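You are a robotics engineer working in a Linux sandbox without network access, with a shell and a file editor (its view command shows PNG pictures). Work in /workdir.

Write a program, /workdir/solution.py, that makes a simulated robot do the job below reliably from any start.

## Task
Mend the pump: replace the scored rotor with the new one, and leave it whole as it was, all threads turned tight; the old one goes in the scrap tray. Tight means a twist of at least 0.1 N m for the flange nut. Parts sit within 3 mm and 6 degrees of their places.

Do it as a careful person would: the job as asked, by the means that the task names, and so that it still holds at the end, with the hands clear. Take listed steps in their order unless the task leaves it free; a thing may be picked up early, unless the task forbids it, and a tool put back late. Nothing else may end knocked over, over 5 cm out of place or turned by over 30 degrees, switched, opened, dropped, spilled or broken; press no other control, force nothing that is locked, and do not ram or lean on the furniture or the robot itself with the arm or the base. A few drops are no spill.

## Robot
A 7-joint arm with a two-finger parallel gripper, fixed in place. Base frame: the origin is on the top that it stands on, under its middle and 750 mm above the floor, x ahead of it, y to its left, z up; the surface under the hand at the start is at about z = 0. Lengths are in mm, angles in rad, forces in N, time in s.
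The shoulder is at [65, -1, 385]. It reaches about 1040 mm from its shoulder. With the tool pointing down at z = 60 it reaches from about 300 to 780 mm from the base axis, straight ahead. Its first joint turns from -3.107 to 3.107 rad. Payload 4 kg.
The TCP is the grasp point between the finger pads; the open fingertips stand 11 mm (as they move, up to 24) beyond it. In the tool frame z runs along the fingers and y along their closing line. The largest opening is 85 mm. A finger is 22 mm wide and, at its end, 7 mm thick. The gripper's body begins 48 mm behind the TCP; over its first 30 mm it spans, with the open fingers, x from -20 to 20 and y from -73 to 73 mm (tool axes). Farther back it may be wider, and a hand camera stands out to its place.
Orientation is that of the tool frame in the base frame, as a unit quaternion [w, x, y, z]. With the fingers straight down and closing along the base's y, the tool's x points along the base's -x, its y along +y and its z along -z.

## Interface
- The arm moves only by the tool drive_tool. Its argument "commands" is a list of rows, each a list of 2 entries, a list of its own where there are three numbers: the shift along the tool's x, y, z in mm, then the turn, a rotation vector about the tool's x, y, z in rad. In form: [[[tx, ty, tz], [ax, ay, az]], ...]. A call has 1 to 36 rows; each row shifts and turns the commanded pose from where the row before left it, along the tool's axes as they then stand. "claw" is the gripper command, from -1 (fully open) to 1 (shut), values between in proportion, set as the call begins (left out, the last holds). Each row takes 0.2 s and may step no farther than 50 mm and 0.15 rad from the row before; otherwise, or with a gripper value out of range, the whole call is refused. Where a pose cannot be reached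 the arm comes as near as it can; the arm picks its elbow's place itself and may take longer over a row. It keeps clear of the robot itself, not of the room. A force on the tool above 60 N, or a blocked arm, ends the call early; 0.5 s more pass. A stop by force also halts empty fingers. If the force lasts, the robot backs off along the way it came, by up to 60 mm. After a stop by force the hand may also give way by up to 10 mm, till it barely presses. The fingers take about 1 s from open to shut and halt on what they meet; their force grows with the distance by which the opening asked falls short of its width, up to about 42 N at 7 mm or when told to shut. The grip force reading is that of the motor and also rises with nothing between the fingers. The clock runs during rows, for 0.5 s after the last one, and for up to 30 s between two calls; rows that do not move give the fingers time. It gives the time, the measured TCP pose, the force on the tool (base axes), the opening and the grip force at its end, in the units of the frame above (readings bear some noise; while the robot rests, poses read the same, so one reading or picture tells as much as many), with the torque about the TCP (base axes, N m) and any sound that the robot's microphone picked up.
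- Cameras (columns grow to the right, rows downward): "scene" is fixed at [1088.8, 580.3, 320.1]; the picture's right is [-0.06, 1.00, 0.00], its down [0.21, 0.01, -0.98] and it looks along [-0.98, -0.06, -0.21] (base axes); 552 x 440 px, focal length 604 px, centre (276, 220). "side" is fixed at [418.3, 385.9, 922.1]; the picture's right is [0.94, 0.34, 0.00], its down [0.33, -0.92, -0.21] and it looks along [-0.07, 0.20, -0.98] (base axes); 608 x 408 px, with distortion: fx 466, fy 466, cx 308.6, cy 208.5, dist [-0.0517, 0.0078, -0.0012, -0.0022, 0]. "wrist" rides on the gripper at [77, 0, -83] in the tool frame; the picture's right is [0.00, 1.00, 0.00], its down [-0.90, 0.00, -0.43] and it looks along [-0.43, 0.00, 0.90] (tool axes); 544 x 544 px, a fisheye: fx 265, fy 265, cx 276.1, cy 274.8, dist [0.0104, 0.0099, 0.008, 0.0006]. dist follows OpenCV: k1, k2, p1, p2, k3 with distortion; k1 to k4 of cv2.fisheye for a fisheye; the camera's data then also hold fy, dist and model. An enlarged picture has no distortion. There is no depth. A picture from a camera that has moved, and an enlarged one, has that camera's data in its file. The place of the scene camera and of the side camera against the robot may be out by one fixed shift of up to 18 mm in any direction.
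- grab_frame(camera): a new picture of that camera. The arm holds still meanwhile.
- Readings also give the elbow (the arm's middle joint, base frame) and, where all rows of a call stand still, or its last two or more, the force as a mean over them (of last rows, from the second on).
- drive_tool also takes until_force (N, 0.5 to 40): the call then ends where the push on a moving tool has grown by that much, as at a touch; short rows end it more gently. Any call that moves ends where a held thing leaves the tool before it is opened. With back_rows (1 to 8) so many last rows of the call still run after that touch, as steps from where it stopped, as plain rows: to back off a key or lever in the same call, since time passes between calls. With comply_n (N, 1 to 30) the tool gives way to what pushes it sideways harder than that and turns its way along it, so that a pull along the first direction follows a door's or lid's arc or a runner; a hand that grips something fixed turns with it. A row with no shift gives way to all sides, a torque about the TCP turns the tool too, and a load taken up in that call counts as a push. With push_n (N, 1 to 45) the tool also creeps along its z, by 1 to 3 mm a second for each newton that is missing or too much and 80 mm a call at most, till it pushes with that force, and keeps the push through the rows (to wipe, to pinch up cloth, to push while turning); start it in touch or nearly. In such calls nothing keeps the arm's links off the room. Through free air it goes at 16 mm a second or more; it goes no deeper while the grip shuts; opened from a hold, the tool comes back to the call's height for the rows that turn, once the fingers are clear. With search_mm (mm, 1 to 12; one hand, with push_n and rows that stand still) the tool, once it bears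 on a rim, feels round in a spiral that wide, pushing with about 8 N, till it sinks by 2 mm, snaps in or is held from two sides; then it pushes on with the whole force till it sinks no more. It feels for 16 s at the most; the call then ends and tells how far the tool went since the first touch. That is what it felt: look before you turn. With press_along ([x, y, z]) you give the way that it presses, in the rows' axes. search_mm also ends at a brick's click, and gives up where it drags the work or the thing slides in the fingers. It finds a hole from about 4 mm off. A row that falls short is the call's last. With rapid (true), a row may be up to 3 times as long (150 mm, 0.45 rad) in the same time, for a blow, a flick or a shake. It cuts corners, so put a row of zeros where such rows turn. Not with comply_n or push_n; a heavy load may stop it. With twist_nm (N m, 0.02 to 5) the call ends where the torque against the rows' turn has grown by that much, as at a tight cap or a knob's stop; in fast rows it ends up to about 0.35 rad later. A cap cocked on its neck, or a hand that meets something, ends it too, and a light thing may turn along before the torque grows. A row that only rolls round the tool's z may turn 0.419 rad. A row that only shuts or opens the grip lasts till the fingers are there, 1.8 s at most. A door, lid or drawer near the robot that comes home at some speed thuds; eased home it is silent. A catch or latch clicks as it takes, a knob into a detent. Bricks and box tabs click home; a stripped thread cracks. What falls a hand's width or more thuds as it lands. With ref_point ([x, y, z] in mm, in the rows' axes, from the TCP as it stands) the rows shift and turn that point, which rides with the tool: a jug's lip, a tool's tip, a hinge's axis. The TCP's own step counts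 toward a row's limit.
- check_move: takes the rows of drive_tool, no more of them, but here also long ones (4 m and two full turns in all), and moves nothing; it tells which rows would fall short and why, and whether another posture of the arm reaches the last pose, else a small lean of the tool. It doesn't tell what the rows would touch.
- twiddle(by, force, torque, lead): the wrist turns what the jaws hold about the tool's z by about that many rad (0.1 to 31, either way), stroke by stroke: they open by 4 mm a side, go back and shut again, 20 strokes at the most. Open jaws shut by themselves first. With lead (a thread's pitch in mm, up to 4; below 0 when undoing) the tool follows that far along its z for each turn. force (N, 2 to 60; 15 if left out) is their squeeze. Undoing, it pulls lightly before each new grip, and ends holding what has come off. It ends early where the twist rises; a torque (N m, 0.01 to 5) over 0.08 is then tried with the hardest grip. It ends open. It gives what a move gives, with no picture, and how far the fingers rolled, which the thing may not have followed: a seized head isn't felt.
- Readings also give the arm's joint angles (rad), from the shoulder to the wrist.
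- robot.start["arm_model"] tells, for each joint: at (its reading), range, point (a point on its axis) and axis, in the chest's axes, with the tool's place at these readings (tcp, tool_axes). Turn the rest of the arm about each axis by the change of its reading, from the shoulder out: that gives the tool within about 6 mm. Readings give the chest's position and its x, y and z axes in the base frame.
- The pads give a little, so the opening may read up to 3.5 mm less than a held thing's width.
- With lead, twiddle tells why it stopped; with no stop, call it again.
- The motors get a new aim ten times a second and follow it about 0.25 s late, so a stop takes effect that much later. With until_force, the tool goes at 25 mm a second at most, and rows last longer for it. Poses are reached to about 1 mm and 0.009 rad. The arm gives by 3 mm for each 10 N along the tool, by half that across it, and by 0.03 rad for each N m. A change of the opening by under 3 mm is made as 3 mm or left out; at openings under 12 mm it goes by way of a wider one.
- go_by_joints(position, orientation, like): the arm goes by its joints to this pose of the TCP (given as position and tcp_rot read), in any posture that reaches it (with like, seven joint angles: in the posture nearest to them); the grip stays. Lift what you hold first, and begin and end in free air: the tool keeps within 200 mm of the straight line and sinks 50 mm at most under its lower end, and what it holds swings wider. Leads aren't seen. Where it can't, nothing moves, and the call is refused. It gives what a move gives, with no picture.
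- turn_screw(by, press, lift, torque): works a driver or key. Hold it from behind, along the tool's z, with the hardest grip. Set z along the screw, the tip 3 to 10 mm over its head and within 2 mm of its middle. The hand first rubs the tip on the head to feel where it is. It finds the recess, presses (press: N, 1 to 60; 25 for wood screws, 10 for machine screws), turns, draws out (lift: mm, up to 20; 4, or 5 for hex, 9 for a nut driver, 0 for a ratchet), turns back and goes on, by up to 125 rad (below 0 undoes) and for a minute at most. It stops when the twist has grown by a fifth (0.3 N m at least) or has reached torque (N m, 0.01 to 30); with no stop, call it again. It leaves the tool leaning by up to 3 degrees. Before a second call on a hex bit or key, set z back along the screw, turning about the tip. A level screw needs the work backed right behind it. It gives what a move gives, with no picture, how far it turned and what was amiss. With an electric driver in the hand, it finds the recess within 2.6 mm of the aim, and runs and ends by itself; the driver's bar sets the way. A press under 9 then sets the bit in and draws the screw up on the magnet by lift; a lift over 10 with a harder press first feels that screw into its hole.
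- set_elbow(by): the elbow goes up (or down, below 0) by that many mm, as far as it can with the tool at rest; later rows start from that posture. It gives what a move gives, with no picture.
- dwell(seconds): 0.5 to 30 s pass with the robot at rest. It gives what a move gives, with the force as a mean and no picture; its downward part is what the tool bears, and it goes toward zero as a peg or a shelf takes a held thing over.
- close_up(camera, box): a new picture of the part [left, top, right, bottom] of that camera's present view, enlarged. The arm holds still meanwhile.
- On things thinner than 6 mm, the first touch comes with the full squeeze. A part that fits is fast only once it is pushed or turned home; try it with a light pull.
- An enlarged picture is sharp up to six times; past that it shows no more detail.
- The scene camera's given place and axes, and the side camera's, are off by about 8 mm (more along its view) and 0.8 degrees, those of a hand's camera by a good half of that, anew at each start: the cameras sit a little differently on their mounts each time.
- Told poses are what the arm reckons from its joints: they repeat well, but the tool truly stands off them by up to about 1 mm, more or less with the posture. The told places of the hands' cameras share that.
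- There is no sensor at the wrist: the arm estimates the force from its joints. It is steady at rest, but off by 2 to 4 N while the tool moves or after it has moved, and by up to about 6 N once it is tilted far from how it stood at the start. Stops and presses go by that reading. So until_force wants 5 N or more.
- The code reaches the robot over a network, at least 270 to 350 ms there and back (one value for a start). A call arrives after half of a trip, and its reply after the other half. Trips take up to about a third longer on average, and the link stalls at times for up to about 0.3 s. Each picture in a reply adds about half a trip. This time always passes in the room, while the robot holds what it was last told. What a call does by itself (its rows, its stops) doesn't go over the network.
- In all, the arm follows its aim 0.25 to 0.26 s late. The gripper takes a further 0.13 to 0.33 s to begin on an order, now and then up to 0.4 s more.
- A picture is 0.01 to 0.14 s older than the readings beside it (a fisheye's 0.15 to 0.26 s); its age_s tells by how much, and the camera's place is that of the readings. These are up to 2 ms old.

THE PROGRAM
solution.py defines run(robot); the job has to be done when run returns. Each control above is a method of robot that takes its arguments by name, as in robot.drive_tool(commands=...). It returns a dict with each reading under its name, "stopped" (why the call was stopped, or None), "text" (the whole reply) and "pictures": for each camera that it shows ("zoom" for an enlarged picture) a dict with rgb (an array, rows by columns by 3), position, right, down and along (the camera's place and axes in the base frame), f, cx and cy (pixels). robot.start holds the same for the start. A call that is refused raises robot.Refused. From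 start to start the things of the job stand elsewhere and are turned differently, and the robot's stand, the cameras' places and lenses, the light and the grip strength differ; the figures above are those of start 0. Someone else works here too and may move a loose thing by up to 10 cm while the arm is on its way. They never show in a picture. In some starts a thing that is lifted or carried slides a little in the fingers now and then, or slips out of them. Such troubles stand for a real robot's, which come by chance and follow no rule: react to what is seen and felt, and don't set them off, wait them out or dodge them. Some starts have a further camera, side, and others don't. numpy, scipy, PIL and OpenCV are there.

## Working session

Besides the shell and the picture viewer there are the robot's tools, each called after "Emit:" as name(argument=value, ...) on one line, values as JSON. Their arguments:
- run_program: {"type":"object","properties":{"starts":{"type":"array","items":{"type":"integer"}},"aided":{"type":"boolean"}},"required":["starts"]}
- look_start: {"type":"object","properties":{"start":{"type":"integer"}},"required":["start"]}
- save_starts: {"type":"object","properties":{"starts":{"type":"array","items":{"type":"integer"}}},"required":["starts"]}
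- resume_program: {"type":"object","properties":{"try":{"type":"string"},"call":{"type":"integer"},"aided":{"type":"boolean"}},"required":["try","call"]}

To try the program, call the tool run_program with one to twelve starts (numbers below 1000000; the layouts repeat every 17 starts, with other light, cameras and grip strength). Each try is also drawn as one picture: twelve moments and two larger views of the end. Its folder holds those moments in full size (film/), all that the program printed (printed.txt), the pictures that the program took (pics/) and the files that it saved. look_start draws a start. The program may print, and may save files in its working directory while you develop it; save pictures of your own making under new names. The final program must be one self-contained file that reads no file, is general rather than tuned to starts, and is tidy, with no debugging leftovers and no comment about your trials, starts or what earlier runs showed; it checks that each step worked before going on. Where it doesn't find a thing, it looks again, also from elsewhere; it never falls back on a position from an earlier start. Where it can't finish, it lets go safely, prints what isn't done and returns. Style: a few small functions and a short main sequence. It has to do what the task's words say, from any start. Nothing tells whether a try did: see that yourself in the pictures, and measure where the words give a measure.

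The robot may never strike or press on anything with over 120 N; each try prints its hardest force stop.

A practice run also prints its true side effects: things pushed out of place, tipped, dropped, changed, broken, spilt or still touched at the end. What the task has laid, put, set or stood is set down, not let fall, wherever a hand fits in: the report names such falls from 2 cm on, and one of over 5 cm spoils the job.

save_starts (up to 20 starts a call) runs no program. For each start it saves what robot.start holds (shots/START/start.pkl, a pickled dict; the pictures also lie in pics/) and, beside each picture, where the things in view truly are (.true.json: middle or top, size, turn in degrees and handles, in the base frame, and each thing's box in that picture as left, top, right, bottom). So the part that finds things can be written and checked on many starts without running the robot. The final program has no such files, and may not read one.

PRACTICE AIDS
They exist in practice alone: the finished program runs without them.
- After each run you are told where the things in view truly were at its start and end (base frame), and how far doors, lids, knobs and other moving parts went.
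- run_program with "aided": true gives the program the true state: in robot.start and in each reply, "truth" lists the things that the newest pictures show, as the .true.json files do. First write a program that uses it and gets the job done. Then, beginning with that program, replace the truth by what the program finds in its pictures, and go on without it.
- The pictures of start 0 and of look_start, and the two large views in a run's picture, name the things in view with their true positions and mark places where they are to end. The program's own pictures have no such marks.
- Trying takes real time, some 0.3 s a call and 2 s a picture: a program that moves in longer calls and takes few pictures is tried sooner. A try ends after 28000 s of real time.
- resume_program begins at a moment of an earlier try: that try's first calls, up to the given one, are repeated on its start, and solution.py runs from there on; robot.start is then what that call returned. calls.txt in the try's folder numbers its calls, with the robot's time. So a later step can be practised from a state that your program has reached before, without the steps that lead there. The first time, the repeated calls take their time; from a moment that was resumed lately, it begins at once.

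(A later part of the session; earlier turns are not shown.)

Emit:
run_program(starts=[1,3,5,8,10,13,14,15], aided=true)

```text
start 1: the program ran to its end; ended at 1050 s after 169 calls; force stops 0; side effects: none; picture: runs/011_start1/film.png
truly, at the start (base frame, mm): new rotor middle [500.0, 443.0, 33.0], turned 1.0 degrees; pump cover middle [325.0, 537.0, 49.0], turned 45.0 degrees; flange nut middle [290.0, 502.0, 51.0], turned 45.0 degrees; flange nut middle [361.0, 573.0, 51.0], turned 45.0 degrees; scored rotor middle [325.0, 537.0, 46.0], turned 45.0 degrees; pump scrap top [452.0, 693.0, 4.0], turned 45.0 degrees
truly, at the end (base frame, mm): new rotor middle [325.0, 537.0, 46.0], turned -15.0 degrees; pump cover middle [325.0, 537.0, 49.0], turned 45.0 degrees; flange nut middle [290.0, 502.0, 51.0], turned -159.0 degrees; flange nut middle [361.0, 573.0, 51.0], turned -157.0 degrees; scored rotor middle [448.0, 686.0, 37.0], turned 45.0 degrees; pump scrap top [452.0, 693.0, 4.0], turned 45.0 degrees; leaflet middle [135.0, 592.0, 133.0], turned 43.0 degrees; scrap tray middle [452.0, 693.0, 16.0], turned 45.0 degrees
46, 515, 76] -136 0; score [448, 686, 37] 45 0; scrap [452, 693, 16] 45 0;
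drive t 834.2 p [360.7 573.  101.6] h -45.0 F [0.3, 0.5, 3.0] w 12.9 45.0 q3,7 [0.311, -1.693] ez 568.1 []
   nut_over new r [325, 537, 46] -15 0; pump  [325, 537, 49] 45 0; flang [290, 502, 51] -159 0; flang [361, 573, 78] -135 0; score [448, 686, 37] 45 0; scrap [452, 693, 16] 45 0;
drive t 836.1 p [360.6 572.2  86. ] h -45.1 F [-1.3, 0.2, 1.9] w 12.9 44.8 q3,7 [0.312, -1.698] ez 558.0 []
drive t 837.5 p [361.1 573.4  85.5] h -45.0 F [-0.5, 0.6, -0.1] w 12.9 44.6 q3,7 [0.305, -1.689] ez 559.1 []
drive t 838.9 p [359.8 572.2  85.9] h -44.6 F [1.2, -0.3, 0.4] w 12.9 44.5 q3,7 [0.305, -1.686] ez 558.0 []
drive t 841.9 p [360.3 573.2  81.7] h -45.0 F [0.4, 0.6, 3.0] w 12.9 44.3 q3,7 [0.309, -1.696] ez 554.0 ["stopped in row 11: the force on the tool changed by as much as was asked; the commanded pose now lies on the row's line, as far along as the tool got"]
   nut_set new r [325, 537, 46] -15 0; pump  [325, 537, 49] 45 0; flang [290, 502, 51] -159 0; flang [361, 573, 58] -135 0; score [448, 686, 37] 45 0; scrap [452, 693, 16] 45 0;
twidd t 903.0 p [360.2 572.6  77.9] h -114.7 F [2.1, 2.5, 2.6] w 20.1 0.0 q3,7 [0.504, -2.794] ez 544.0 ['fingers rolled: 13.788', 'strokes: 5']
twidd t 963.0 p [360.1 572.5  75.9] h -114.9 F [0.4, 0.9, 2.5] w 20.8 0.1 q3,7 [0.503, -2.798] ez 545.1 ['fingers rolled: 12.566', 'strokes: 5']
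twidd t 1030.3 p [361.1 572.8  73.9] h -3.0 F [1.0, 1.0, 1.8] w 20.1 0.1 q3,7 [0.08, -1.077] ez 559.1 ['fingers rolled: 11.449', 'strokes: 6', 'stopped: the twist at the wrist rose to the torque asked for']
twidd t 1042.7 p [361.2 572.8  73.8] h -6.2 F [0.0, -0.3, 2.1] w 21.1 0.2 q3,7 [0.093, -1.124] ez 557.8 ['fingers rolled: 0.035', 'strokes: 2', 'stopped: the twist at the wrist rose to the torque asked for']
drive t 1044.4 p [361.  571.6 113. ] h -6.2 F [1.0, 0.4, 1.0] w 21.1 0.1 q3,7 [0.096, -1.127] ez 581.1 []
drive t 1046.6 p [360.  573.8 110.6] h -45.2 F [-0.1, 1.3, 0.5] w 20.8 0.0 q3,7 [0.251, -1.735] ez 574.0 []
   nut_on new r [325, 537, 46] -15 0; pump  [325, 537, 49] 45 0; flang [290, 502, 51] -159 0; flang [361, 573, 51] -157 0; score [448, 686, 37] 45 0; scrap [452, 693, 16] 45 0;
drive t 1049.3 p [325.4 536.9 199.6] h -45.2 F [0.2, 0.5, -0.3] w 20.8 0.1 q3,7 [0.267, -1.747] ez 654.0 []
   end new r [325, 537, 46] -15 0; pump  [325, 537, 49] 45 0; flang [290, 502, 51] -159 0; flang [361, 573, 51] -157 0; score [448, 686, 37] 45 0; scrap [452, 693, 16] 45 0;

start 3: the program ran to its end; ended at 568 s after 99 calls; force stops 0; side effects: none; picture: runs/011_start3/film.png
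truly, at the start (base frame, mm): new rotor middle [102.0, 463.0, 33.0], turned -82.0 degrees; pump cover middle [290.0, 502.0, 49.0], turned 45.0 degrees; flange nut middle [254.0, 467.0, 51.0], turned 45.0 degrees; flange nut middle [325.0, 537.0, 51.0], turned 45.0 degrees; scored rotor middle [290.0, 502.0, 46.0], turned 45.0 degrees; pump scrap top [417.0, 658.0, 4.0], turned 45.0 degrees; leaflet middle [57.0, 627.0, 133.0], turned 44.0 degrees; red flat connector middle [-39.0, 223.0, 8.0], turned -45.0 degrees; blue flat connector middle [-3.0, 188.0, 8.0], turned -45.0 degrees
truly, at the end (base frame, mm): outer rotor middle [288.0, 500.0, 29.0], turned 45.0 degrees; new rotor middle [290.0, 502.0, 46.0], turned -75.0 degrees; pump cover middle [375.0, 417.0, 13.0], turned 45.0 degrees; flange nut middle [289.0, 361.0, 5.0], turned -135.0 degrees; flange nut middle [432.0, 503.0, 5.0], turned -135.0 degrees; scored rotor middle [413.0, 651.0, 37.0], turned 45.0 degrees; pump scrap top [417.0, 658.0, 4.0], turned 45.0 degrees; leaflet middle [57.0, 627.0, 133.0], turned 44.0 degrees; scrap tray middle [417.0, 658.0, 16.0], turned 45.0 degrees; red flat connector middle [-39.0, 223.0, 8.0], turned -45.0 degrees; blue flat connector middle [-3.0, 188.0, 8.0], turned -45.0 degrees
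[0.9, 0.5, 1.0] w 34.0 0.0 q3,7 [0.119, -2.201] ez 647.9 []
drive t 543.7 p [102.4 462.9  58.1] h -52.0 F [1.0, 0.5, 1.0] w 34.0 0.0 q3,7 [0.119, -2.199] ez 649.1 []
drive t 545.6 p [102.  462.8  58. ] h -52.1 F [1.3, 0.6, 0.5] w 14.0 42.8 q3,7 [0.126, -2.206] ez 649.0 []
drive t 548.0 p [102.4 462.3 145.2] h -52.1 F [-0.8, 2.5, -1.2] w 14.0 42.5 q3,7 [0.145, -2.241] ez 703.9 []
   rotor_held outer [288, 500, 29] 45 0; new r [102, 463, 120] -82 0; pump  [375, 417, 13] 45 0; flang [289, 361, 5] -135 0; flang [432, 503, 5] -135 0; score [413, 651, 37] 45 0; scrap [417, 658, 16] 45 0;
drive t 551.2 p [288.3 501.8 145.1] h -45.0 F [-0.5, 1.6, -1.5] w 14.0 43.1 q3,7 [0.112, -1.847] ez 663.1 []
drive t 553.9 p [291.  502.8  99.6] h -45.0 F [-1.1, 1.2, -1.4] w 14.0 42.9 q3,7 [0.101, -1.827] ez 636.0 []
drive t 555.4 p [290.1 501.5 100.5] h -45.0 F [-1.1, 1.0, -1.2] w 14.0 42.8 q3,7 [0.106, -1.834] ez 638.1 []
drive t 556.9 p [289.8 502.4  99.7] h -45.0 F [-1.0, 0.8, -0.8] w 14.0 42.7 q3,7 [0.106, -1.834] ez 637.0 []
   rotor_held outer [288, 500, 29] 45 0; new r [289, 503, 75] -75 0; pump  [375, 417, 13] 45 0; flang [289, 361, 5] -135 0; flang [432, 503, 5] -135 0; score [413, 651, 37] 45 0; scrap [417, 658, 16] 45 0;
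drive t 561.9 p [290.2 502.1  78.6] h -45.0 F [-1.1, -0.3, -1.6] w 14.0 42.7 q3,7 [0.105, -1.829] ez 624.9 ["stopped in row 18: the force on the tool changed by as much as was asked; the commanded pose now lies on the row's line, as far along as the tool got"]
drive t 563.6 p [290.1 502.1  78.4] h -45.0 F [-1.1, -0.2, 0.0] w 48.1 0.2 q3,7 [0.105, -1.831] ez 624.9 []
drive t 564.9 p [290.4 502.  130.1] h -45.0 F [0.1, 0.3, 0.5] w 48.1 0.1 q3,7 [0.119, -1.834] ez 655.1 []
drive t 566.6 p [253.7 537.7 129.2] h -45.0 F [-1.0, 0.5, 1.5] w 48.1 0.0 q3,7 [0.129, -1.916] ez 643.1 []
   open_new outer [288, 500, 29] 45 0; new r [290, 502, 46] -75 0; pump  [375, 417, 13] 45 0; flang [289, 361, 5] -135 0; flang [432, 503, 5] -135 0; score [413, 651, 37] 45 0; scrap [417, 658, 16] 45 0;
   ring_new outer [288, 500, 29] 45 0; new r [290, 502, 46] -75 0; pump  [375, 417, 13] 45 0; flang [289, 361, 5] -135 0; flang [432, 503, 5] -135 0; score [413, 651, 37] 45 0; scrap [417, 658, 16] 45 0;
Traceback (most recent call last):
  File "solution.py", line 152, in run
    try: job(robot)
         ~~~^^^^^^^
  File "solution.py", line 129, in job
    if z>74: raise Exception('rotor high')
             ^^^^^^^^^^^^^^^^^^^^^^^^^^^^^
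Exception: rotor high
FAILED rotor high

start 5: the program ran to its end; ended at 477 s after 45 calls; force stops 0; side effects: none; picture: runs/011_start5/film.png
truly, at the start (base frame, mm): new rotor middle [110.0, 388.0, 33.0], turned -45.0 degrees; pump cover middle [325.0, 537.0, 49.0], turned 45.0 degrees; flange nut middle [290.0, 502.0, 51.0], turned 45.0 degrees; flange nut middle [361.0, 573.0, 51.0], turned 45.0 degrees; scored rotor middle [325.0, 537.0, 46.0], turned 45.0 degrees; pump scrap top [452.0, 693.0, 4.0], turned 45.0 degrees; leaflet middle [123.0, 673.0, 133.0], turned 35.0 degrees; red flat connector middle [-3.0, 258.0, 8.0], turned -45.0 degrees; blue flat connector middle [32.0, 223.0, 8.0], turned -45.0 degrees; yellow flat connector middle [67.0, 188.0, 8.0], turned -45.0 degrees
truly, at the end (base frame, mm): new rotor middle [110.0, 388.0, 33.0], turned -45.0 degrees; pump cover middle [325.0, 537.0, 49.0], turned 45.0 degrees; flange nut middle [326.0, 395.0, 5.0], turned -136.0 degrees; flange nut middle [440.0, 544.0, 5.0], turned -65.0 degrees; scored rotor middle [325.0, 537.0, 46.0], turned 45.0 degrees; pump scrap top [452.0, 693.0, 4.0], turned 45.0 degrees; scrap tray middle [452.0, 693.0, 16.0], turned 45.0 degrees; leaflet middle [123.0, 673.0, 133.0], turned 35.0 degrees; bolt middle [622.0, 863.0, 9.0], turned 45.0 degrees
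pose now lies on the row's line, as far along as the tool got"]
drive t 255.7 p [325.2 396.   27. ] h -45.4 F [-0.8, -0.8, 0.8] w 26.0 0.1 q3,7 [0.293, -1.316] ez 616.0 []
drive t 257.2 p [325.6 395.9 110.6] h -45.4 F [-1.2, -1.0, -0.4] w 26.0 0.0 q3,7 [0.386, -1.372] ez 671.0 []
drive t 259.3 p [360.6 572.6 108.5] h -44.9 F [-0.3, -0.3, -1.4] w 23.2 0.2 q3,7 [0.431, -1.641] ez 564.8 []
   nut_on new r [110, 388, 33] -45 0; pump  [325, 537, 49] 45 0; flang [326, 395, 5] -136 0; flang [361, 573, 51] 45 0; score [325, 537, 46] 45 0; scrap [452, 693, 16] 45 0;
drive t 261.5 p [360.9 573.7  73.3] h -44.9 F [-1.0, 0.8, 0.6] w 23.2 0.0 q3,7 [0.414, -1.63] ez 544.0 []
drive t 262.9 p [360.5 572.2  73.3] h -44.9 F [-0.8, 0.8, -0.1] w 23.2 0.0 q3,7 [0.414, -1.628] ez 545.0 []
drive t 264.4 p [360.6 572.7  72.5] h -45.3 F [-0.3, 0.6, -1.2] w 23.2 0.0 q3,7 [0.414, -1.634] ez 546.0 []
twidd t 328.6 p [360.2 573.3  75.2] h -115.4 F [-0.9, -0.3, -1.3] w 21.2 0.1 q3,7 [-0.712, 2.803] ez 518.1 ['fingers rolled: -14.486', 'strokes: 5']
twidd t 399.0 p [360.1 573.2  78.6] h -115.8 F [0.0, -1.3, -1.3] w 21.2 0.1 q3,7 [-0.717, 2.798] ez 518.1 ['fingers rolled: -12.566', 'strokes: 5']
twidd t 466.9 p [359.8 573.4  86.3] h -116.2 F [-1.6, -0.2, -0.4] w 12.8 35.3 q3,7 [-0.717, 2.796] ez 520.9 ['fingers rolled: -12.566', 'strokes: 5', 'stopped: it has come off its thread and is still held']
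drive t 468.4 p [359.8 573.6 106.6] h -116.2 F [-1.0, -0.5, -0.1] w 12.8 35.1 q3,7 [-0.726, 2.803] ez 532.0 []
   nut_held new r [110, 388, 33] -45 0; pump  [325, 537, 49] 45 0; flang [326, 395, 5] -136 0; flang [360, 573, 83] 153 1; score [325, 537, 46] 45 0; scrap [452, 693, 16] 45 0;
drive t 475.9 p [447.  544.4 105.4] h 8.6 F [-1.9, -1.2, -1.3] w 0.0 26.9 q3,7 [0.087, -0.756] ez 553.1 ['stopped in row 31: the held thing left the tool; the commanded pose is now the measured one']
   LOST new r [110, 388, 33] -45 0; pump  [325, 537, 49] 45 0; flang [326, 395, 5] -136 0; flang [440, 544, 5] -65 0; score [325, 537, 46] 45 0; scrap [452, 693, 16] 45 0;
Traceback (most recent call last):
  File "solution.py", line 152, in run
    try: job(robot)
         ~~~^^^^^^^
  File "solution.py", line 100, in job
    a.go(pn[k]+105*UP,R0); held(a,13)
                           ~~~~^^^^^^
  File "solution.py", line 70, in held
    a.frame('LOST'); a.r.grab_frame(camera='scene'); raise Exception('lost')
                                                     ^^^^^^^^^^^^^^^^^^^^^^^
Exception: lost
FAILED lost

start 8: the program ran to its end; ended at 241 s after 28 calls; force stops 0; side effects: none; picture: runs/011_start8/film.png
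truly, at the start (base frame, mm): new rotor middle [-4.0, 427.0, 33.0], turned -153.0 degrees; pump cover middle [219.0, 502.0, 49.0], turned 45.0 degrees; flange nut middle [184.0, 467.0, 51.0], turned 45.0 degrees; flange nut middle [255.0, 537.0, 51.0], turned 45.0 degrees; scored rotor middle [219.0, 502.0, 46.0], turned 45.0 degrees; pump scrap top [346.0, 658.0, 4.0], turned 45.0 degrees
truly, at the end (base frame, mm): new rotor middle [-4.0, 427.0, 33.0], turned -153.0 degrees; pump cover middle [219.0, 502.0, 49.0], turned 45.0 degrees; flange nut middle [269.0, 379.0, 8.0], turned 147.0 degrees; flange nut middle [255.0, 537.0, 51.0], turned 45.0 degrees; scored rotor middle [219.0, 502.0, 46.0], turned 45.0 degrees; pump scrap top [346.0, 658.0, 4.0], turned 45.0 degrees; scrap tray middle [346.0, 658.0, 16.0], turned 45.0 degrees; leaflet middle [113.0, 773.0, 133.0], turned 58.0 degrees; blue flat connector middle [-74.0, 188.0, 8.0], turned -45.0 degrees; red flat connector middle [-109.0, 223.0, 8.0], turned -45.0 degrees; yellow flat connector middle [-39.0, 152.0, 8.0], turned -45.0 degrees
6, 658, 16] 45 0;
drive t 28.4 p [219.1 501.9 114.9] h -44.8 F [0.2, -1.0, 0.1] w 85.1 0.1 q3,7 [0.002, -2.039] ez 661.0 []
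   pump new r [-4, 427, 33] -153 0; pump  [219, 502, 49] 45 0; flang [184, 467, 51] 45 0; flang [255, 537, 51] 45 0; score [219, 502, 46] 45 0; scrap [346, 658, 16] 45 0;
drive t 30.9 p [184.4 466.7 109.7] h -45.3 F [0.3, -1.3, -0.5] w 24.4 0.0 q3,7 [0.01, -2.084] ez 677.0 []
   nut_on new r [-4, 427, 33] -153 0; pump  [219, 502, 49] 45 0; flang [184, 467, 51] 45 0; flang [255, 537, 51] 45 0; score [219, 502, 46] 45 0; scrap [346, 658, 16] 45 0;
drive t 33.1 p [183.4 467.1  73.4] h -44.8 F [1.6, -1.1, -0.7] w 24.4 0.0 q3,7 [0.01, -2.073] ez 654.2 []
drive t 34.5 p [184.4 466.3  72.9] h -44.8 F [0.7, -0.3, -0.9] w 24.4 0.0 q3,7 [0.017, -2.077] ez 654.0 []
drive t 36.0 p [183.1 466.8  72.9] h -45.3 F [0.1, -0.4, -0.7] w 24.4 0.0 q3,7 [0.012, -2.079] ez 653.0 []
twidd t 99.6 p [183.1 467.5  77.3] h -95.6 F [0.6, 0.6, -0.3] w 21.1 0.0 q3,7 [-0.951, 2.421] ez 564.1 ['fingers rolled: -14.835', 'strokes: 5']
twidd t 169.1 p [182.8 467.5  81.5] h -76.2 F [0.9, -2.6, -0.7] w 20.0 0.0 q3,7 [-0.958, 2.756] ez 566.0 ['fingers rolled: -12.915', 'strokes: 5']
twidd t 235.9 p [183.2 467.3  90.1] h -76.1 F [0.8, -1.2, 0.0] w 12.9 34.9 q3,7 [-0.958, 2.768] ez 573.8 ['fingers rolled: -12.566', 'strokes: 5', 'stopped: it has come off its thread and is still held']
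drive t 237.4 p [182.6 467.5 109.9] h -76.1 F [-0.1, -0.5, -1.4] w 12.9 34.7 q3,7 [-0.986, 2.789] ez 585.9 []
   nut_held new r [-4, 427, 33] -153 0; pump  [219, 502, 49] 45 0; flang [184, 466, 83] -166 1; flang [255, 537, 51] 45 0; score [219, 502, 46] 45 0; scrap [346, 658, 16] 45 0;
drive t 239.9 p [187.4 453.9 109.9] h -117.1 F [0.2, 0.7, -0.9] w 0.0 27.1 q3,7 [-0.848, 2.145] ez 616.9 ['stopped in row 6: the held thing left the tool; the commanded pose is now the measured one']
   LOST new r [-4, 427, 33] -153 0; pump  [219, 502, 49] 45 0; flang [269, 379, 8] 147 103; flang [255, 537, 51] 45 0; score [219, 502, 46] 45 0; scrap [346, 658, 16] 45 0;
Traceback (most recent call last):
  File "solution.py", line 152, in run
    try: job(robot)
         ~~~^^^^^^^
  File "solution.py", line 100, in job
    a.go(pn[k]+105*UP,R0); held(a,13)
                           ~~~~^^^^^^
  File "solution.py", line 70, in held
    a.frame('LOST'); a.r.grab_frame(camera='scene'); raise Exception('lost')
                                                     ^^^^^^^^^^^^^^^^^^^^^^^
Exception: lost
FAILED lost

start 10: the program ran to its end; ended at 560 s after 102 calls; force stops 0; side effects: none; picture: runs/011_start10/film.png
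truly, at the start (base frame, mm): new rotor middle [304.0, 598.0, 33.0], turned -160.0 degrees; pump cover middle [361.0, 502.0, 49.0], turned 45.0 degrees; flange nut middle [325.0, 467.0, 51.0], turned 45.0 degrees; flange nut middle [396.0, 537.0, 51.0], turned 45.0 degrees; scored rotor middle [361.0, 502.0, 46.0], turned 45.0 degrees; pump scrap top [488.0, 658.0, 4.0], turned 45.0 degrees; red flat connector middle [32.0, 223.0, 8.0], turned -45.0 degrees; leaflet middle [209.0, 725.0, 133.0], turned 43.0 degrees; blue flat connector middle [67.0, 188.0, 8.0], turned -45.0 degrees; yellow flat connector middle [103.0, 152.0, 8.0], turned -45.0 degrees
truly, at the end (base frame, mm): outer rotor middle [358.0, 500.0, 29.0], turned 45.0 degrees; new rotor middle [360.0, 502.0, 46.0], turned -135.0 degrees; pump cover middle [446.0, 418.0, 13.0], turned 45.0 degrees; flange nut middle [361.0, 360.0, 5.0], turned -135.0 degrees; flange nut middle [503.0, 502.0, 5.0], turned -135.0 degrees; scored rotor middle [483.0, 651.0, 37.0], turned 45.0 degrees; pump scrap top [488.0, 658.0, 4.0], turned 45.0 degrees; leaflet middle [209.0, 725.0, 133.0], turned 43.0 degrees; scrap tray middle [488.0, 658.0, 16.0], turned 45.0 degrees; red flat connector middle [32.0, 223.0, 8.0], turned -45.0 degrees
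e [483, 651, 37] 45 0; scrap [488, 658, 16] 45 0;
drive t 538.7 p [303.5 598.   57.2] h -70.3 F [-0.9, -0.2, -0.3] w 34.0 0.0 q3,7 [0.171, -2.304] ez 546.1 []
drive t 540.1 p [304.4 597.9  57.3] h -69.8 F [-1.1, -0.2, -1.4] w 34.0 0.0 q3,7 [0.169, -2.295] ez 545.9 []
drive t 541.5 p [303.4 598.1  56.4] h -69.8 F [-0.4, -0.6, -0.5] w 34.0 0.0 q3,7 [0.169, -2.297] ez 545.2 []
drive t 543.1 p [303.7 598.3  56.5] h -69.8 F [-0.5, -0.5, -0.4] w 13.9 32.2 q3,7 [0.169, -2.297] ez 545.2 []
drive t 545.4 p [303.9 596.8 144.9] h -70.4 F [0.3, 0.4, -1.9] w 13.9 32.0 q3,7 [0.185, -2.307] ez 595.1 []
   rotor_held outer [359, 500, 29] 45 0; new r [304, 597, 122] -160 0; pump  [446, 418, 13] 45 0; flang [361, 360, 5] -135 0; flang [503, 502, 5] -135 0; score [483, 651, 37] 45 0; scrap [488, 658, 16] 45 0;
drive t 547.5 p [360.9 502.8 144.6] h -44.9 F [-0.8, 0.7, -2.3] w 13.9 32.0 q3,7 [0.068, -1.758] ez 642.0 []
drive t 549.3 p [360.4 502.   99.6] h -45.0 F [0.8, -0.6, -1.6] w 13.9 31.7 q3,7 [0.075, -1.761] ez 618.0 []
   rotor_held outer [359, 500, 29] 45 0; new r [361, 502, 76] -135 0; pump  [446, 418, 13] 45 0; flang [361, 360, 5] -135 0; flang [503, 502, 5] -135 0; score [483, 651, 37] 45 0; scrap [488, 658, 16] 45 0;
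drive t 554.2 p [360.4 502.1  76.7] h -45.0 F [-0.4, -0.4, -0.4] w 13.9 31.9 q3,7 [0.075, -1.758] ez 605.1 ["stopped in row 18: the force on the tool changed by as much as was asked; the commanded pose now lies on the row's line, as far along as the tool got"]
drive t 555.9 p [360.5 501.4  76.8] h -45.0 F [-0.6, 0.3, 1.9] w 47.9 0.2 q3,7 [0.075, -1.758] ez 605.1 []
drive t 557.1 p [361.3 501.8 130. ] h -45.0 F [0.2, -0.1, -1.3] w 47.9 0.2 q3,7 [0.084, -1.758] ez 635.0 []
drive t 558.7 p [325.1 538.  129.8] h -45.0 F [1.0, -0.8, 1.2] w 47.9 0.0 q3,7 [0.087, -1.833] ez 624.0 []
   open_new outer [358, 500, 29] 45 0; new r [360, 502, 46] -135 0; pump  [446, 418, 13] 45 0; flang [361, 360, 5] -135 0; flang [503, 502, 5] -135 0; score [483, 651, 37] 45 0; scrap [488, 658, 16] 45 0;
   ring_new outer [358, 500, 29] 45 0; new r [360, 502, 46] -135 0; pump  [446, 418, 13] 45 0; flang [361, 360, 5] -135 0; flang [503, 502, 5] -135 0; score [483, 651, 37] 45 0; scrap [488, 658, 16] 45 0;
Traceback (most recent call last):
  File "solution.py", line 152, in run
    try: job(robot)
         ~~~^^^^^^^
  File "solution.py", line 129, in job
    if z>74: raise Exception('rotor high')
             ^^^^^^^^^^^^^^^^^^^^^^^^^^^^^
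Exception: rotor high
FAILED rotor high

start 13: the program ran to its end; ended at 580 s after 113 calls; force stops 0; side effects: none; picture: runs/011_start13/film.png
truly, at the start (base frame, mm): new rotor middle [246.0, 479.0, 37.0], turned 149.0 degrees; pump cover middle [361.0, 573.0, 49.0], turned 45.0 degrees; flange nut middle [325.0, 537.0, 51.0], turned 45.0 degrees; flange nut middle [396.0, 608.0, 51.0], turned 45.0 degrees; scored rotor middle [361.0, 573.0, 46.0], turned 45.0 degrees; pump scrap top [488.0, 728.0, 4.0], turned 45.0 degrees; leaflet middle [254.0, 813.0, 133.0], turned 46.0 degrees; blue flat connector middle [68.0, 258.0, 8.0], turned -45.0 degrees; red flat connector middle [32.0, 294.0, 8.0], turned -45.0 degrees; yellow flat connector middle [103.0, 223.0, 8.0], turned -45.0 degrees; scrap tray middle [488.0, 728.0, 16.0], turned 45.0 degrees
truly, at the end (base frame, mm): outer rotor middle [359.0, 571.0, 29.0], turned 45.0 degrees; new rotor middle [361.0, 573.0, 46.0], turned 165.0 degrees; pump cover middle [447.0, 492.0, 13.0], turned 45.0 degrees; flange nut middle [360.0, 432.0, 5.0], turned -135.0 degrees; flange nut middle [538.0, 524.0, 5.0], turned -135.0 degrees; scored rotor middle [485.0, 721.0, 37.0], turned 45.0 degrees; pump scrap top [488.0, 728.0, 4.0], turned 45.0 degrees; scrap tray middle [488.0, 728.0, 16.0], turned 45.0 degrees; leaflet middle [254.0, 813.0, 133.0], turned 46.0 degrees; yellow flat connector middle [103.0, 223.0, 8.0], turned -45.0 degrees
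4, -1.876] ez 588.0 []
drive t 566.3 p [325.3 609.3 129.7] h -45.3 F [0.0, -2.0, 0.8] w 48.0 0.0 q3,7 [-0.012, -1.955] ez 570.1 []
   open_new outer [359, 571, 29] 45 0; new r [361, 573, 46] 165 0; pump  [445, 488, 13] 45 0; flang [360, 432, 5] -135 0; flang [538, 524, 5] -135 0; score [485, 721, 37] 45 0; scrap [488, 728, 16] 45 0;
   ring_new outer [359, 571, 29] 45 0; new r [361, 573, 46] 165 0; pump  [445, 488, 13] 45 0; flang [360, 432, 5] -135 0; flang [538, 524, 5] -135 0; score [485, 721, 37] 45 0; scrap [488, 728, 16] 45 0;
drive t 569.7 p [445.9 487.3 100.9] h -45.0 F [1.0, -1.2, 0.3] w 48.4 0.1 q3,7 [-0.017, -1.705] ez 592.9 []
   cover_near outer [359, 571, 29] 45 0; new r [361, 573, 46] 165 0; pump  [445, 488, 13] 45 0; flang [360, 432, 5] -135 0; flang [538, 524, 5] -135 0; score [485, 721, 37] 45 0; scrap [488, 728, 16] 45 0;
   cover outer [359, 571, 29] 45 0; new r [361, 573, 46] 165 0; pump  [445, 488, 13] 45 0; flang [360, 432, 5] -135 0; flang [538, 524, 5] -135 0; score [485, 721, 37] 45 0; scrap [488, 728, 16] 45 0;
drive t 572.9 p [444.3 488.1  35.7] h -45.0 F [-0.4, -1.3, 0.5] w 48.4 0.0 q3,7 [-0.014, -1.696] ez 551.9 []
drive t 574.4 p [445.4 488.1  35.7] h -45.0 F [-0.6, -1.2, 0.2] w 48.4 0.0 q3,7 [-0.017, -1.691] ez 554.0 []
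drive t 576.2 p [445.4 488.1  35.6] h -45.0 F [-1.1, -1.3, 1.2] w 32.1 22.7 q3,7 [-0.017, -1.691] ez 554.0 []
drive t 578.7 p [445.2 488.3 122.5] h -45.0 F [0.0, -1.6, 0.5] w 0.0 5.3 q3,7 [-0.038, -1.703] ez 605.0 ['stopped in row 7: the held thing left the tool; the commanded pose is now the measured one']
   cover_held outer [359, 571, 29] 45 0; new r [361, 573, 46] 165 0; pump  [447, 492, 13] 45 0; flang [360, 432, 5] -135 0; flang [538, 524, 5] -135 0; score [485, 721, 37] 45 0; scrap [488, 728, 16] 45 0;
   LOST new r [361, 573, 46] 165 0; pump  [447, 492, 13] 45 0; flang [360, 432, 5] -135 0; flang [538, 524, 5] -135 0; score [485, 721, 37] 45 0; scrap [488, 728, 16] 45 0;
Traceback (most recent call last):
  File "solution.py", line 152, in run
    try: job(robot)
         ~~~^^^^^^^
  File "solution.py", line 132, in job
    a.go(pc+122*UP,step=15,still=1); a.zoom(a.p-25*UP,75,'cover_held'); held(a,32)
                                                                        ~~~~^^^^^^
  File "solution.py", line 70, in held
    a.frame('LOST'); a.r.grab_frame(camera='scene'); raise Exception('lost')
                                                     ^^^^^^^^^^^^^^^^^^^^^^^
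Exception: lost
FAILED lost

start 14: the program ran to its end; ended at 1051 s after 170 calls; force stops 0; side effects: none; picture: runs/011_start14/film.png
truly, at the start (base frame, mm): new rotor middle [292.0, 399.0, 33.0], turned -47.0 degrees; pump cover middle [510.0, 200.0, 49.0], turned 0.0 degrees; flange nut middle [460.0, 200.0, 51.0], turned 0.0 degrees; flange nut middle [560.0, 200.0, 51.0], turned 0.0 degrees; scored rotor middle [510.0, 200.0, 46.0], turned 0.0 degrees; pump scrap top [710.0, 220.0, 4.0], turned 0.0 degrees; leaflet middle [587.0, 460.0, 133.0], turned 13.0 degrees; scrap tray middle [710.0, 220.0, 16.0], turned 0.0 degrees
truly, at the end (base frame, mm): new rotor middle [510.0, 200.0, 46.0], turned -57.0 degrees; pump cover middle [510.0, 201.0, 49.0], turned 0.0 degrees; flange nut middle [460.0, 200.0, 51.0], turned 87.0 degrees; flange nut middle [560.0, 200.0, 51.0], turned 161.0 degrees; scored rotor middle [703.0, 218.0, 37.0], turned 0.0 degrees; pump scrap top [710.0, 220.0, 4.0], turned 0.0 degrees; scrap tray middle [710.0, 220.0, 16.0], turned 0.0 degrees; leaflet middle [587.0, 460.0, 133.0], turned 13.0 degrees
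0; flang [610, 100, 77] -180 0; score [703, 218, 37] 0 0; scrap [710, 220, 16] 0 0;
drive t 837.5 p [559.8 200.3  99.6] h -90.1 F [0.3, -0.5, -2.0] w 12.7 30.3 q3,7 [0.473, -1.541] ez 630.0 []
   nut_over new r [510, 200, 46] -57 0; pump  [510, 201, 49] 0 0; flang [460, 200, 51] 87 0; flang [560, 200, 77] -180 0; score [703, 218, 37] 0 0; scrap [710, 220, 16] 0 0;
drive t 839.4 p [560.3 200.4  86.3] h -90.1 F [0.4, 1.2, -1.4] w 12.7 30.9 q3,7 [0.461, -1.534] ez 620.9 []
drive t 840.9 p [559.7 199.5  86. ] h -90.1 F [0.3, 0.8, -2.0] w 12.7 30.5 q3,7 [0.456, -1.522] ez 622.9 []
drive t 842.3 p [560.2 200.2  86. ] h -89.6 F [0.6, 0.5, -1.1] w 12.7 30.6 q3,7 [0.463, -1.529] ez 622.1 []
drive t 845.5 p [560.2 200.5  81.5] h -89.8 F [0.6, 0.8, -1.1] w 12.7 30.6 q3,7 [0.457, -1.529] ez 618.9 ["stopped in row 12: the force on the tool changed by as much as was asked; the commanded pose now lies on the row's line, as far along as the tool got"]
   nut_set new r [510, 200, 46] -57 0; pump  [510, 201, 49] 0 0; flang [460, 200, 51] 87 0; flang [560, 200, 58] -180 0; score [703, 218, 37] 0 0; scrap [710, 220, 16] 0 0;
twidd t 907.2 p [559.7 199.1  79.7] h 179.5 F [-0.4, 0.5, -3.6] w 21.2 0.1 q3,7 [0.752, -2.876] ez 589.1 ['fingers rolled: 14.137', 'strokes: 6']
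twidd t 966.6 p [559.3 199.4  76.9] h 179.2 F [0.5, 0.4, -1.3] w 21.2 0.1 q3,7 [0.766, -2.875] ez 586.0 ['fingers rolled: 12.566', 'strokes: 5']
twidd t 1032.7 p [559.9 199.3  74.9] h -49.7 F [0.1, 0.2, -1.5] w 20.4 0.0 q3,7 [0.241, -1.005] ez 629.2 ['fingers rolled: 10.996', 'strokes: 6', 'stopped: the twist at the wrist rose to the torque asked for']
twidd t 1045.1 p [559.6 199.8  74.8] h -52.7 F [-0.3, -0.1, -0.8] w 20.4 0.1 q3,7 [0.257, -1.045] ez 628.1 ['fingers rolled: 0.035', 'strokes: 2', 'stopped: the twist at the wrist rose to the torque asked for']
drive t 1046.2 p [559.3 199.2 114.8] h -52.7 F [-0.3, 0.0, -2.4] w 20.4 0.1 q3,7 [0.279, -1.059] ez 651.9 []
drive t 1048.4 p [560.8 200.4 109.7] h -90.2 F [-0.4, -0.5, -1.3] w 20.4 0.0 q3,7 [0.438, -1.573] ez 639.1 []
   nut_on new r [510, 200, 46] -57 0; pump  [510, 201, 49] 0 0; flang [460, 200, 51] 87 0; flang [560, 200, 51] 161 0; score [703, 218, 37] 0 0; scrap [710, 220, 16] 0 0;
drive t 1050.3 p [508.9 200.1 200.4] h -90.2 F [0.5, 0.0, -2.1] w 20.4 0.0 q3,7 [0.51, -1.642] ez 707.1 []
   end new r [510, 200, 46] -57 0; pump  [510, 201, 49] 0 0; flang [460, 200, 51] 87 0; flang [560, 200, 51] 161 0; score [703, 218, 37] 0 0; scrap [710, 220, 16] 0 0;

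start 15: the program ran to its end; ended at 576 s after 102 calls; force stops 0; side effects: none; picture: runs/011_start15/film.png
truly, at the start (base frame, mm): new rotor middle [462.0, 329.0, 33.0], turned -6.0 degrees; pump cover middle [710.0, 150.0, 49.0], turned 0.0 degrees; flange nut middle [660.0, 150.0, 51.0], turned 0.0 degrees; flange nut middle [760.0, 150.0, 51.0], turned 0.0 degrees; scored rotor middle [710.0, 150.0, 46.0], turned 0.0 degrees; pump scrap top [910.0, 170.0, 4.0], turned 0.0 degrees; hook-up chart middle [70.0, 484.0, 158.0], turned 0.0 degrees; red flat connector middle [281.0, 185.0, 8.0], turned -90.0 degrees; blue flat connector middle [281.0, 135.0, 8.0], turned -90.0 degrees; yellow flat connector middle [281.0, 85.0, 8.0], turned -90.0 degrees
truly, at the end (base frame, mm): outer rotor middle [707.0, 150.0, 29.0], turned 1.0 degrees; new rotor middle [710.0, 150.0, 46.0], turned 4.0 degrees; pump cover middle [709.0, 30.0, 13.0], turned 0.0 degrees; flange nut middle [610.0, 50.0, 5.0], turned 180.0 degrees; flange nut middle [770.0, -50.0, 5.0], turned 180.0 degrees; scored rotor middle [903.0, 169.0, 37.0], turned 0.0 degrees; pump scrap top [910.0, 170.0, 4.0], turned 0.0 degrees; leaflet middle [748.0, 401.0, 133.0], turned 4.0 degrees; scrap tray middle [910.0, 170.0, 16.0], turned 0.0 degrees; red flat connector middle [281.0, 185.0, 8.0], turned -90.0 degrees; blue flat connector middle [281.0, 135.0, 8.0], turned -90.0 degrees
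28.1 []
drive t 550.9 p [462.7 328.8  56.8] h -96.0 F [-0.8, -0.2, 0.2] w 34.1 0.1 q3,7 [0.051, -2.292] ez 627.0 []
drive t 552.4 p [461.8 329.3  56.9] h -96.0 F [-0.2, -0.9, 0.0] w 34.1 0.1 q3,7 [0.051, -2.293] ez 626.9 []
drive t 554.2 p [461.5 328.5  57.2] h -96.0 F [0.0, -0.1, 0.1] w 13.9 42.9 q3,7 [0.054, -2.295] ez 626.9 []
drive t 556.6 p [461.7 328.6 144.5] h -96.0 F [-0.8, -0.3, -1.6] w 13.9 43.1 q3,7 [0.051, -2.309] ez 679.9 []
   rotor_held outer [707, 150, 29] 1 0; new r [461, 330, 121] -6 1; pump  [709, 30, 13] 0 0; flang [610, 50, 5] 180 0; flang [770, -50, 5] 180 0; score [903, 169, 37] 0 0;
drive t 559.6 p [710.2 151.2 145.1] h -89.9 F [-0.8, -0.3, -2.2] w 13.9 42.1 q3,7 [0.009, -1.787] ez 573.1 []
drive t 561.6 p [710.1 149.4 100.6] h -89.9 F [-0.7, -0.5, -2.0] w 13.9 42.6 q3,7 [0.021, -1.789] ez 551.0 []
drive t 563.0 p [710.9 150.3 100.2] h -89.9 F [-1.2, -1.4, -1.2] w 13.9 42.6 q3,7 [0.017, -1.785] ez 552.1 []
drive t 564.5 p [709.3 150.2 100.6] h -89.9 F [-1.5, -1.1, -1.3] w 13.9 42.6 q3,7 [0.017, -1.785] ez 554.1 []
   rotor_held outer [707, 150, 29] 1 0; new r [709, 151, 76] 0 0; pump  [709, 30, 13] 0 0; flang [610, 50, 5] 180 0; flang [770, -50, 5] 180 0; score [903, 169, 37] 0 0; scrap [910, 170, 16] 0 0;
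drive t 569.9 p [709.4 149.1  77.9] h -89.9 F [0.9, -2.6, -0.4] w 13.9 42.8 q3,7 [0.021, -1.784] ez 541.1 ["stopped in row 20: the force on the tool changed by as much as was asked; the commanded pose now lies on the row's line, as far along as the tool got"]
drive t 571.9 p [709.1 150.1  78.1] h -89.8 F [-1.4, -0.5, 0.3] w 48.0 0.1 q3,7 [0.019, -1.782] ez 539.1 []
drive t 573.1 p [709.8 149.8 129.8] h -90.0 F [-0.7, -0.2, -0.2] w 48.0 0.1 q3,7 [0.024, -1.78] ez 565.9 []
drive t 574.8 p [710.4 200.4 129.9] h -89.8 F [-0.5, -1.3, 0.0] w 48.0 0.1 q3,7 [0.033, -1.85] ez 549.9 []
   open_new outer [707, 150, 29] 1 0; new r [710, 150, 46] 4 0; pump  [709, 30, 13] 0 0; flang [610, 50, 5] 180 0; flang [770, -50, 5] 180 0; score [903, 169, 37] 0 0; scrap [910, 170, 16] 0 0;
   ring_new outer [707, 150, 29] 1 0; new r [710, 150, 46] 4 0; pump  [709, 30, 13] 0 0; flang [610, 50, 5] 180 0; flang [770, -50, 5] 180 0; score [903, 169, 37] 0 0; scrap [910, 170, 16] 0 0;
Traceback (most recent call last):
  File "solution.py", line 152, in run
    try: job(robot)
         ~~~^^^^^^^
  File "solution.py", line 129, in job
    if z>74: raise Exception('rotor high')
             ^^^^^^^^^^^^^^^^^^^^^^^^^^^^^
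Exception: rotor high
FAILED rotor high
```

```bash
cd /workdir; ls runs/011_start1; cat > dev/heldlog.py <<'E'
import pickle,sys,numpy as np
np.set_printoptions(suppress=True,linewidth=200,precision=1)
for d in sys.argv[1:]:
    L=pickle.load(open(d+'/log.pkl','rb'))
    print(d)
    for e in L:
        if 'held' in e['tag'] or e['tag'] in('nut_over','nut_set','LOST'):
            T=[t for t in e['truth'] if 'centre' in t and t['name'] in ('flange nut','pump cover','new rotor','scored rotor')]
            key={'nut':'flange nut','cov':'pump cover','old':'scored rotor','rot':'new rotor'}.get(e['tag'][:3])
            if key: T=[t for t in T if t['name']==key]
            if not T: continue
            t=min(T,key=lambda t:np.linalg.norm(t['centre']-e['p']))
            h=np.degrees(np.arctan2(e['R'][0,1],-e['R'][1,1]))
            print('  %-11s'%e['tag'],e['R'].T@(t['centre']-e['p']),'yaw %.0f'%((t['yaw']-h+120)%60-30),'tilt',t['tilt'],'w',e['w'], 'z',e['p'][2])
E
python3 dev/heldlog.py runs/011_start*
```

```text
calls.txt
film
film.png
log.pkl
pics
printed.txt
solution.py
runs/011_start1
  nut_held    [ 0.4 -0.3 23.6] yaw -0 tilt 1 w 12.9 z 106.6
  nut_held    [ 0.7 -0.2 23.1] yaw 0 tilt 1 w 12.9 z 36.1
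  nut_held    [ 0.5 -0.5 23.4] yaw -1 tilt 1 w 12.9 z 106.4
  nut_held    [ 0.9  0.3 23.6] yaw -1 tilt 0 w 12.9 z 36.6
  cover_held  [-0.1 -0.1 23.2] yaw 1 tilt 1 w 32.0 z 119.2
  cover_held  [ 0.1  0.4 23.6] yaw 0 tilt 0 w 32.0 z 43.6
  old_held    [-10.3   0.2  24. ] yaw 15 tilt 0 w 13.9 z 117.0
  rotor_held  [-0.9  0.3 24. ] yaw -0 tilt 0 w 13.9 z 145.0
  rotor_held  [-0.7 -0.5 24.7] yaw 0 tilt 0 w 13.9 z 99.7
  cover_held  [ 0.2 -0.6 22.9] yaw 0 tilt 0 w 32.0 z 121.9
  cover_held  [ 0.6  0.  22.3] yaw 0 tilt 0 w 32.0 z 118.3
  cover_held  [ 1.   0.3 22.8] yaw -0 tilt 0 w 32.0 z 93.8
  nut_held    [-0.  -0.  23.3] yaw 0 tilt 0 w 13.2 z 100.3
  nut_over    [-0.6 -0.1 23. ] yaw 1 tilt 1 w 13.2 z 100.0
  nut_set     [-0.4  0.  23.4] yaw 1 tilt 0 w 13.2 z 81.4
  nut_held    [ 0.   0.3 22.7] yaw 0 tilt 0 w 12.9 z 98.7
  nut_over    [ 0.4 -0.1 23.6] yaw 0 tilt 0 w 12.9 z 101.6
  nut_set     [ 0.6 -0.4 23.7] yaw 0 tilt 0 w 12.9 z 81.7
runs/011_start10
  nut_held    [-0.5  0.4 22.6] yaw -0 tilt 2 w 12.9 z 106.6
  nut_held    [ 0.5  0.1 21.9] yaw 0 tilt 1 w 12.9 z 35.9
  nut_held    [ 0.1 -0.1 24.6] yaw 0 tilt 1 w 12.9 z 107.6
  nut_held    [ 0.2 -0.2 23.8] yaw 0 tilt 1 w 12.9 z 36.8
  cover_held  [-0.5 -0.5 22.9] yaw -0 tilt 0 w 32.0 z 119.9
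  cover_held  [-0.6  0.1 23.3] yaw -0 tilt 0 w 32.0 z 43.3
  old_held    [-9.2  0.3 24.1] yaw 18 tilt 0 w 13.5 z 116.6
  rotor_held  [-0.1 -0.2 22.9] yaw 0 tilt 0 w 13.9 z 144.9
  rotor_held  [ 0.3 -0.4 23.6] yaw 0 tilt 0 w 13.9 z 99.6
runs/011_start13
  nut_held    [-0.2 -0.6 23. ] yaw -1 tilt 1 w 12.7 z 107.0
  nut_held    [-0.5  0.6 20.6] yaw 0 tilt 0 w 12.7 z 35.6
  nut_held    [ 0.3 -0.3 21.8] yaw -0 tilt 1 w 12.7 z 105.8
  nut_held    [-0.5 -0.7 21.4] yaw 0 tilt 1 w 12.7 z 35.4
  cover_held  [-0.2  0.1 22.5] yaw 0 tilt 0 w 32.1 z 119.5
  cover_held  [-0.2  0.1 22.6] yaw 0 tilt 0 w 32.1 z 43.6
  old_held    [-9.2  0.4 24.2] yaw 15 tilt 0 w 13.6 z 116.7
  rotor_held  [ 0.1  0.2 23.9] yaw -0 tilt 0 w 14.0 z 144.9
  rotor_held  [ 0.8  0.2 24.4] yaw 0 tilt 1 w 14.0 z 100.4
  cover_held  [ -0.5  -3.5 109.5] yaw 0 tilt 0 w 0.0 z 122.5
  LOST        [ -0.5  -3.5 109.5] yaw 0 tilt 0 w 0.0 z 122.5
runs/011_start14
  nut_held    [ 0.2  0.1 22.3] yaw -0 tilt 1 w 12.7 z 105.3
  nut_held    [-0.9 -0.5 21.6] yaw 0 tilt 1 w 12.7 z 35.6
  nut_held    [-0.6  0.5 21.1] yaw 0 tilt 1 w 12.7 z 104.1
  nut_held    [-1.1  0.8 21. ] yaw 0 tilt 0 w 12.7 z 35.0
  cover_held  [ 0.5  1.  22.6] yaw -0 tilt 0 w 32.0 z 119.6
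  cover_held  [ 0.2 -0.1 23.5] yaw 0 tilt 0 w 32.0 z 43.5
  old_held    [-9.2 -0.3 25. ] yaw 11 tilt 0 w 14.0 z 117.3
  rotor_held  [ 0.5  0.4 23.2] yaw -0 tilt 0 w 14.0 z 145.2
  rotor_held  [-0.3  0.2 23.9] yaw 0 tilt 0 w 14.0 z 99.9
  cover_held  [-0.4  0.4 22.9] yaw -0 tilt 0 w 32.0 z 121.9
  cover_held  [-1.  -0.1 22.5] yaw 0 tilt 0 w 32.0 z 118.5
  cover_held  [-0.3 -0.1 22.7] yaw 0 tilt 0 w 32.0 z 92.7
  nut_held    [-0.3  0.4 23.3] yaw 0 tilt 0 w 12.7 z 100.3
  nut_over    [-0.6  0.5 22.9] yaw 0 tilt 0 w 12.7 z 98.9
  nut_set     [-0.3  0.1 22.4] yaw -0 tilt 0 w 12.7 z 81.4
  nut_held    [ 0.6  0.2 23.2] yaw 0 tilt 0 w 12.7 z 100.2
  nut_over    [ 0.3 -0.2 22.6] yaw 0 tilt 0 w 12.7 z 99.6
  nut_set     [ 0.4  0.2 23.5] yaw -0 tilt 0 w 12.7 z 81.5
runs/011_start15
  nut_held    [ 0.   1.2 22.2] yaw 0 tilt 2 w 12.7 z 106.2
  nut_held    [-0.2 -0.1 22.7] yaw 0 tilt 2 w 12.7 z 36.7
  nut_held    [ 0.9  0.  21.9] yaw 0 tilt 1 w 12.7 z 104.9
  nut_held    [-0.1 -0.2 22.7] yaw 0 tilt 1 w 12.7 z 35.7
  cover_held  [ 0.   0.5 22.2] yaw 0 tilt 0 w 31.9 z 120.2
  cover_held  [-0.3  0.5 22.2] yaw 0 tilt 0 w 31.9 z 44.2
  old_held    [-8.8 -1.5 24.4] yaw 19 tilt 0 w 13.7 z 116.7
  rotor_held  [-1.2  0.8 23.5] yaw -0 tilt 1 w 13.9 z 144.5
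  rotor_held  [-0.8  0.4 24.6] yaw -0 tilt 0 w 13.9 z 100.6
runs/011_start3
  nut_held    [ 0.3  0.5 22.5] yaw 0 tilt 1 w 12.8 z 106.5
  nut_held    [-0.1 -0.3 20.3] yaw 0 tilt 1 w 12.8 z 36.3
  nut_held    [ 0.1  0.2 23.1] yaw -1 tilt 1 w 12.8 z 107.1
  nut_held    [-0.8  0.2 22.8] yaw -0 tilt 1 w 12.8 z 35.8
  cover_held  [-0.6  0.1 22.9] yaw -1 tilt 0 w 32.0 z 119.9
  cover_held  [-0.   0.2 22.3] yaw 0 tilt 1 w 32.0 z 43.3
  old_held    [-8.5 -0.1 24.8] yaw 13 tilt 0 w 14.0 z 116.8
  rotor_held  [-0.7 -0.2 25.2] yaw 0 tilt 0 w 14.0 z 145.2
  rotor_held  [-1.   0.2 24.7] yaw 0 tilt 0 w 14.0 z 99.7
runs/011_start5
  nut_held    [ 1.7 -0.  22. ] yaw -1 tilt 1 w 12.8 z 106.0
  nut_held    [ 1.   0.6 21.7] yaw -1 tilt 1 w 12.8 z 35.7
  nut_held    [ 0.3 -0.6 23.6] yaw -1 tilt 1 w 12.8 z 106.6
  LOST        [ -6.8  -0.4 100.4] yaw 16 tilt 0 w 0.0 z 105.4
runs/011_start8
  nut_held    [ 1.7 -0.9 26.9] yaw 0 tilt 1 w 12.9 z 109.9
  LOST        [-57.3  -5.9  60.9] yaw 12 tilt 0 w 0.0 z 109.9
```

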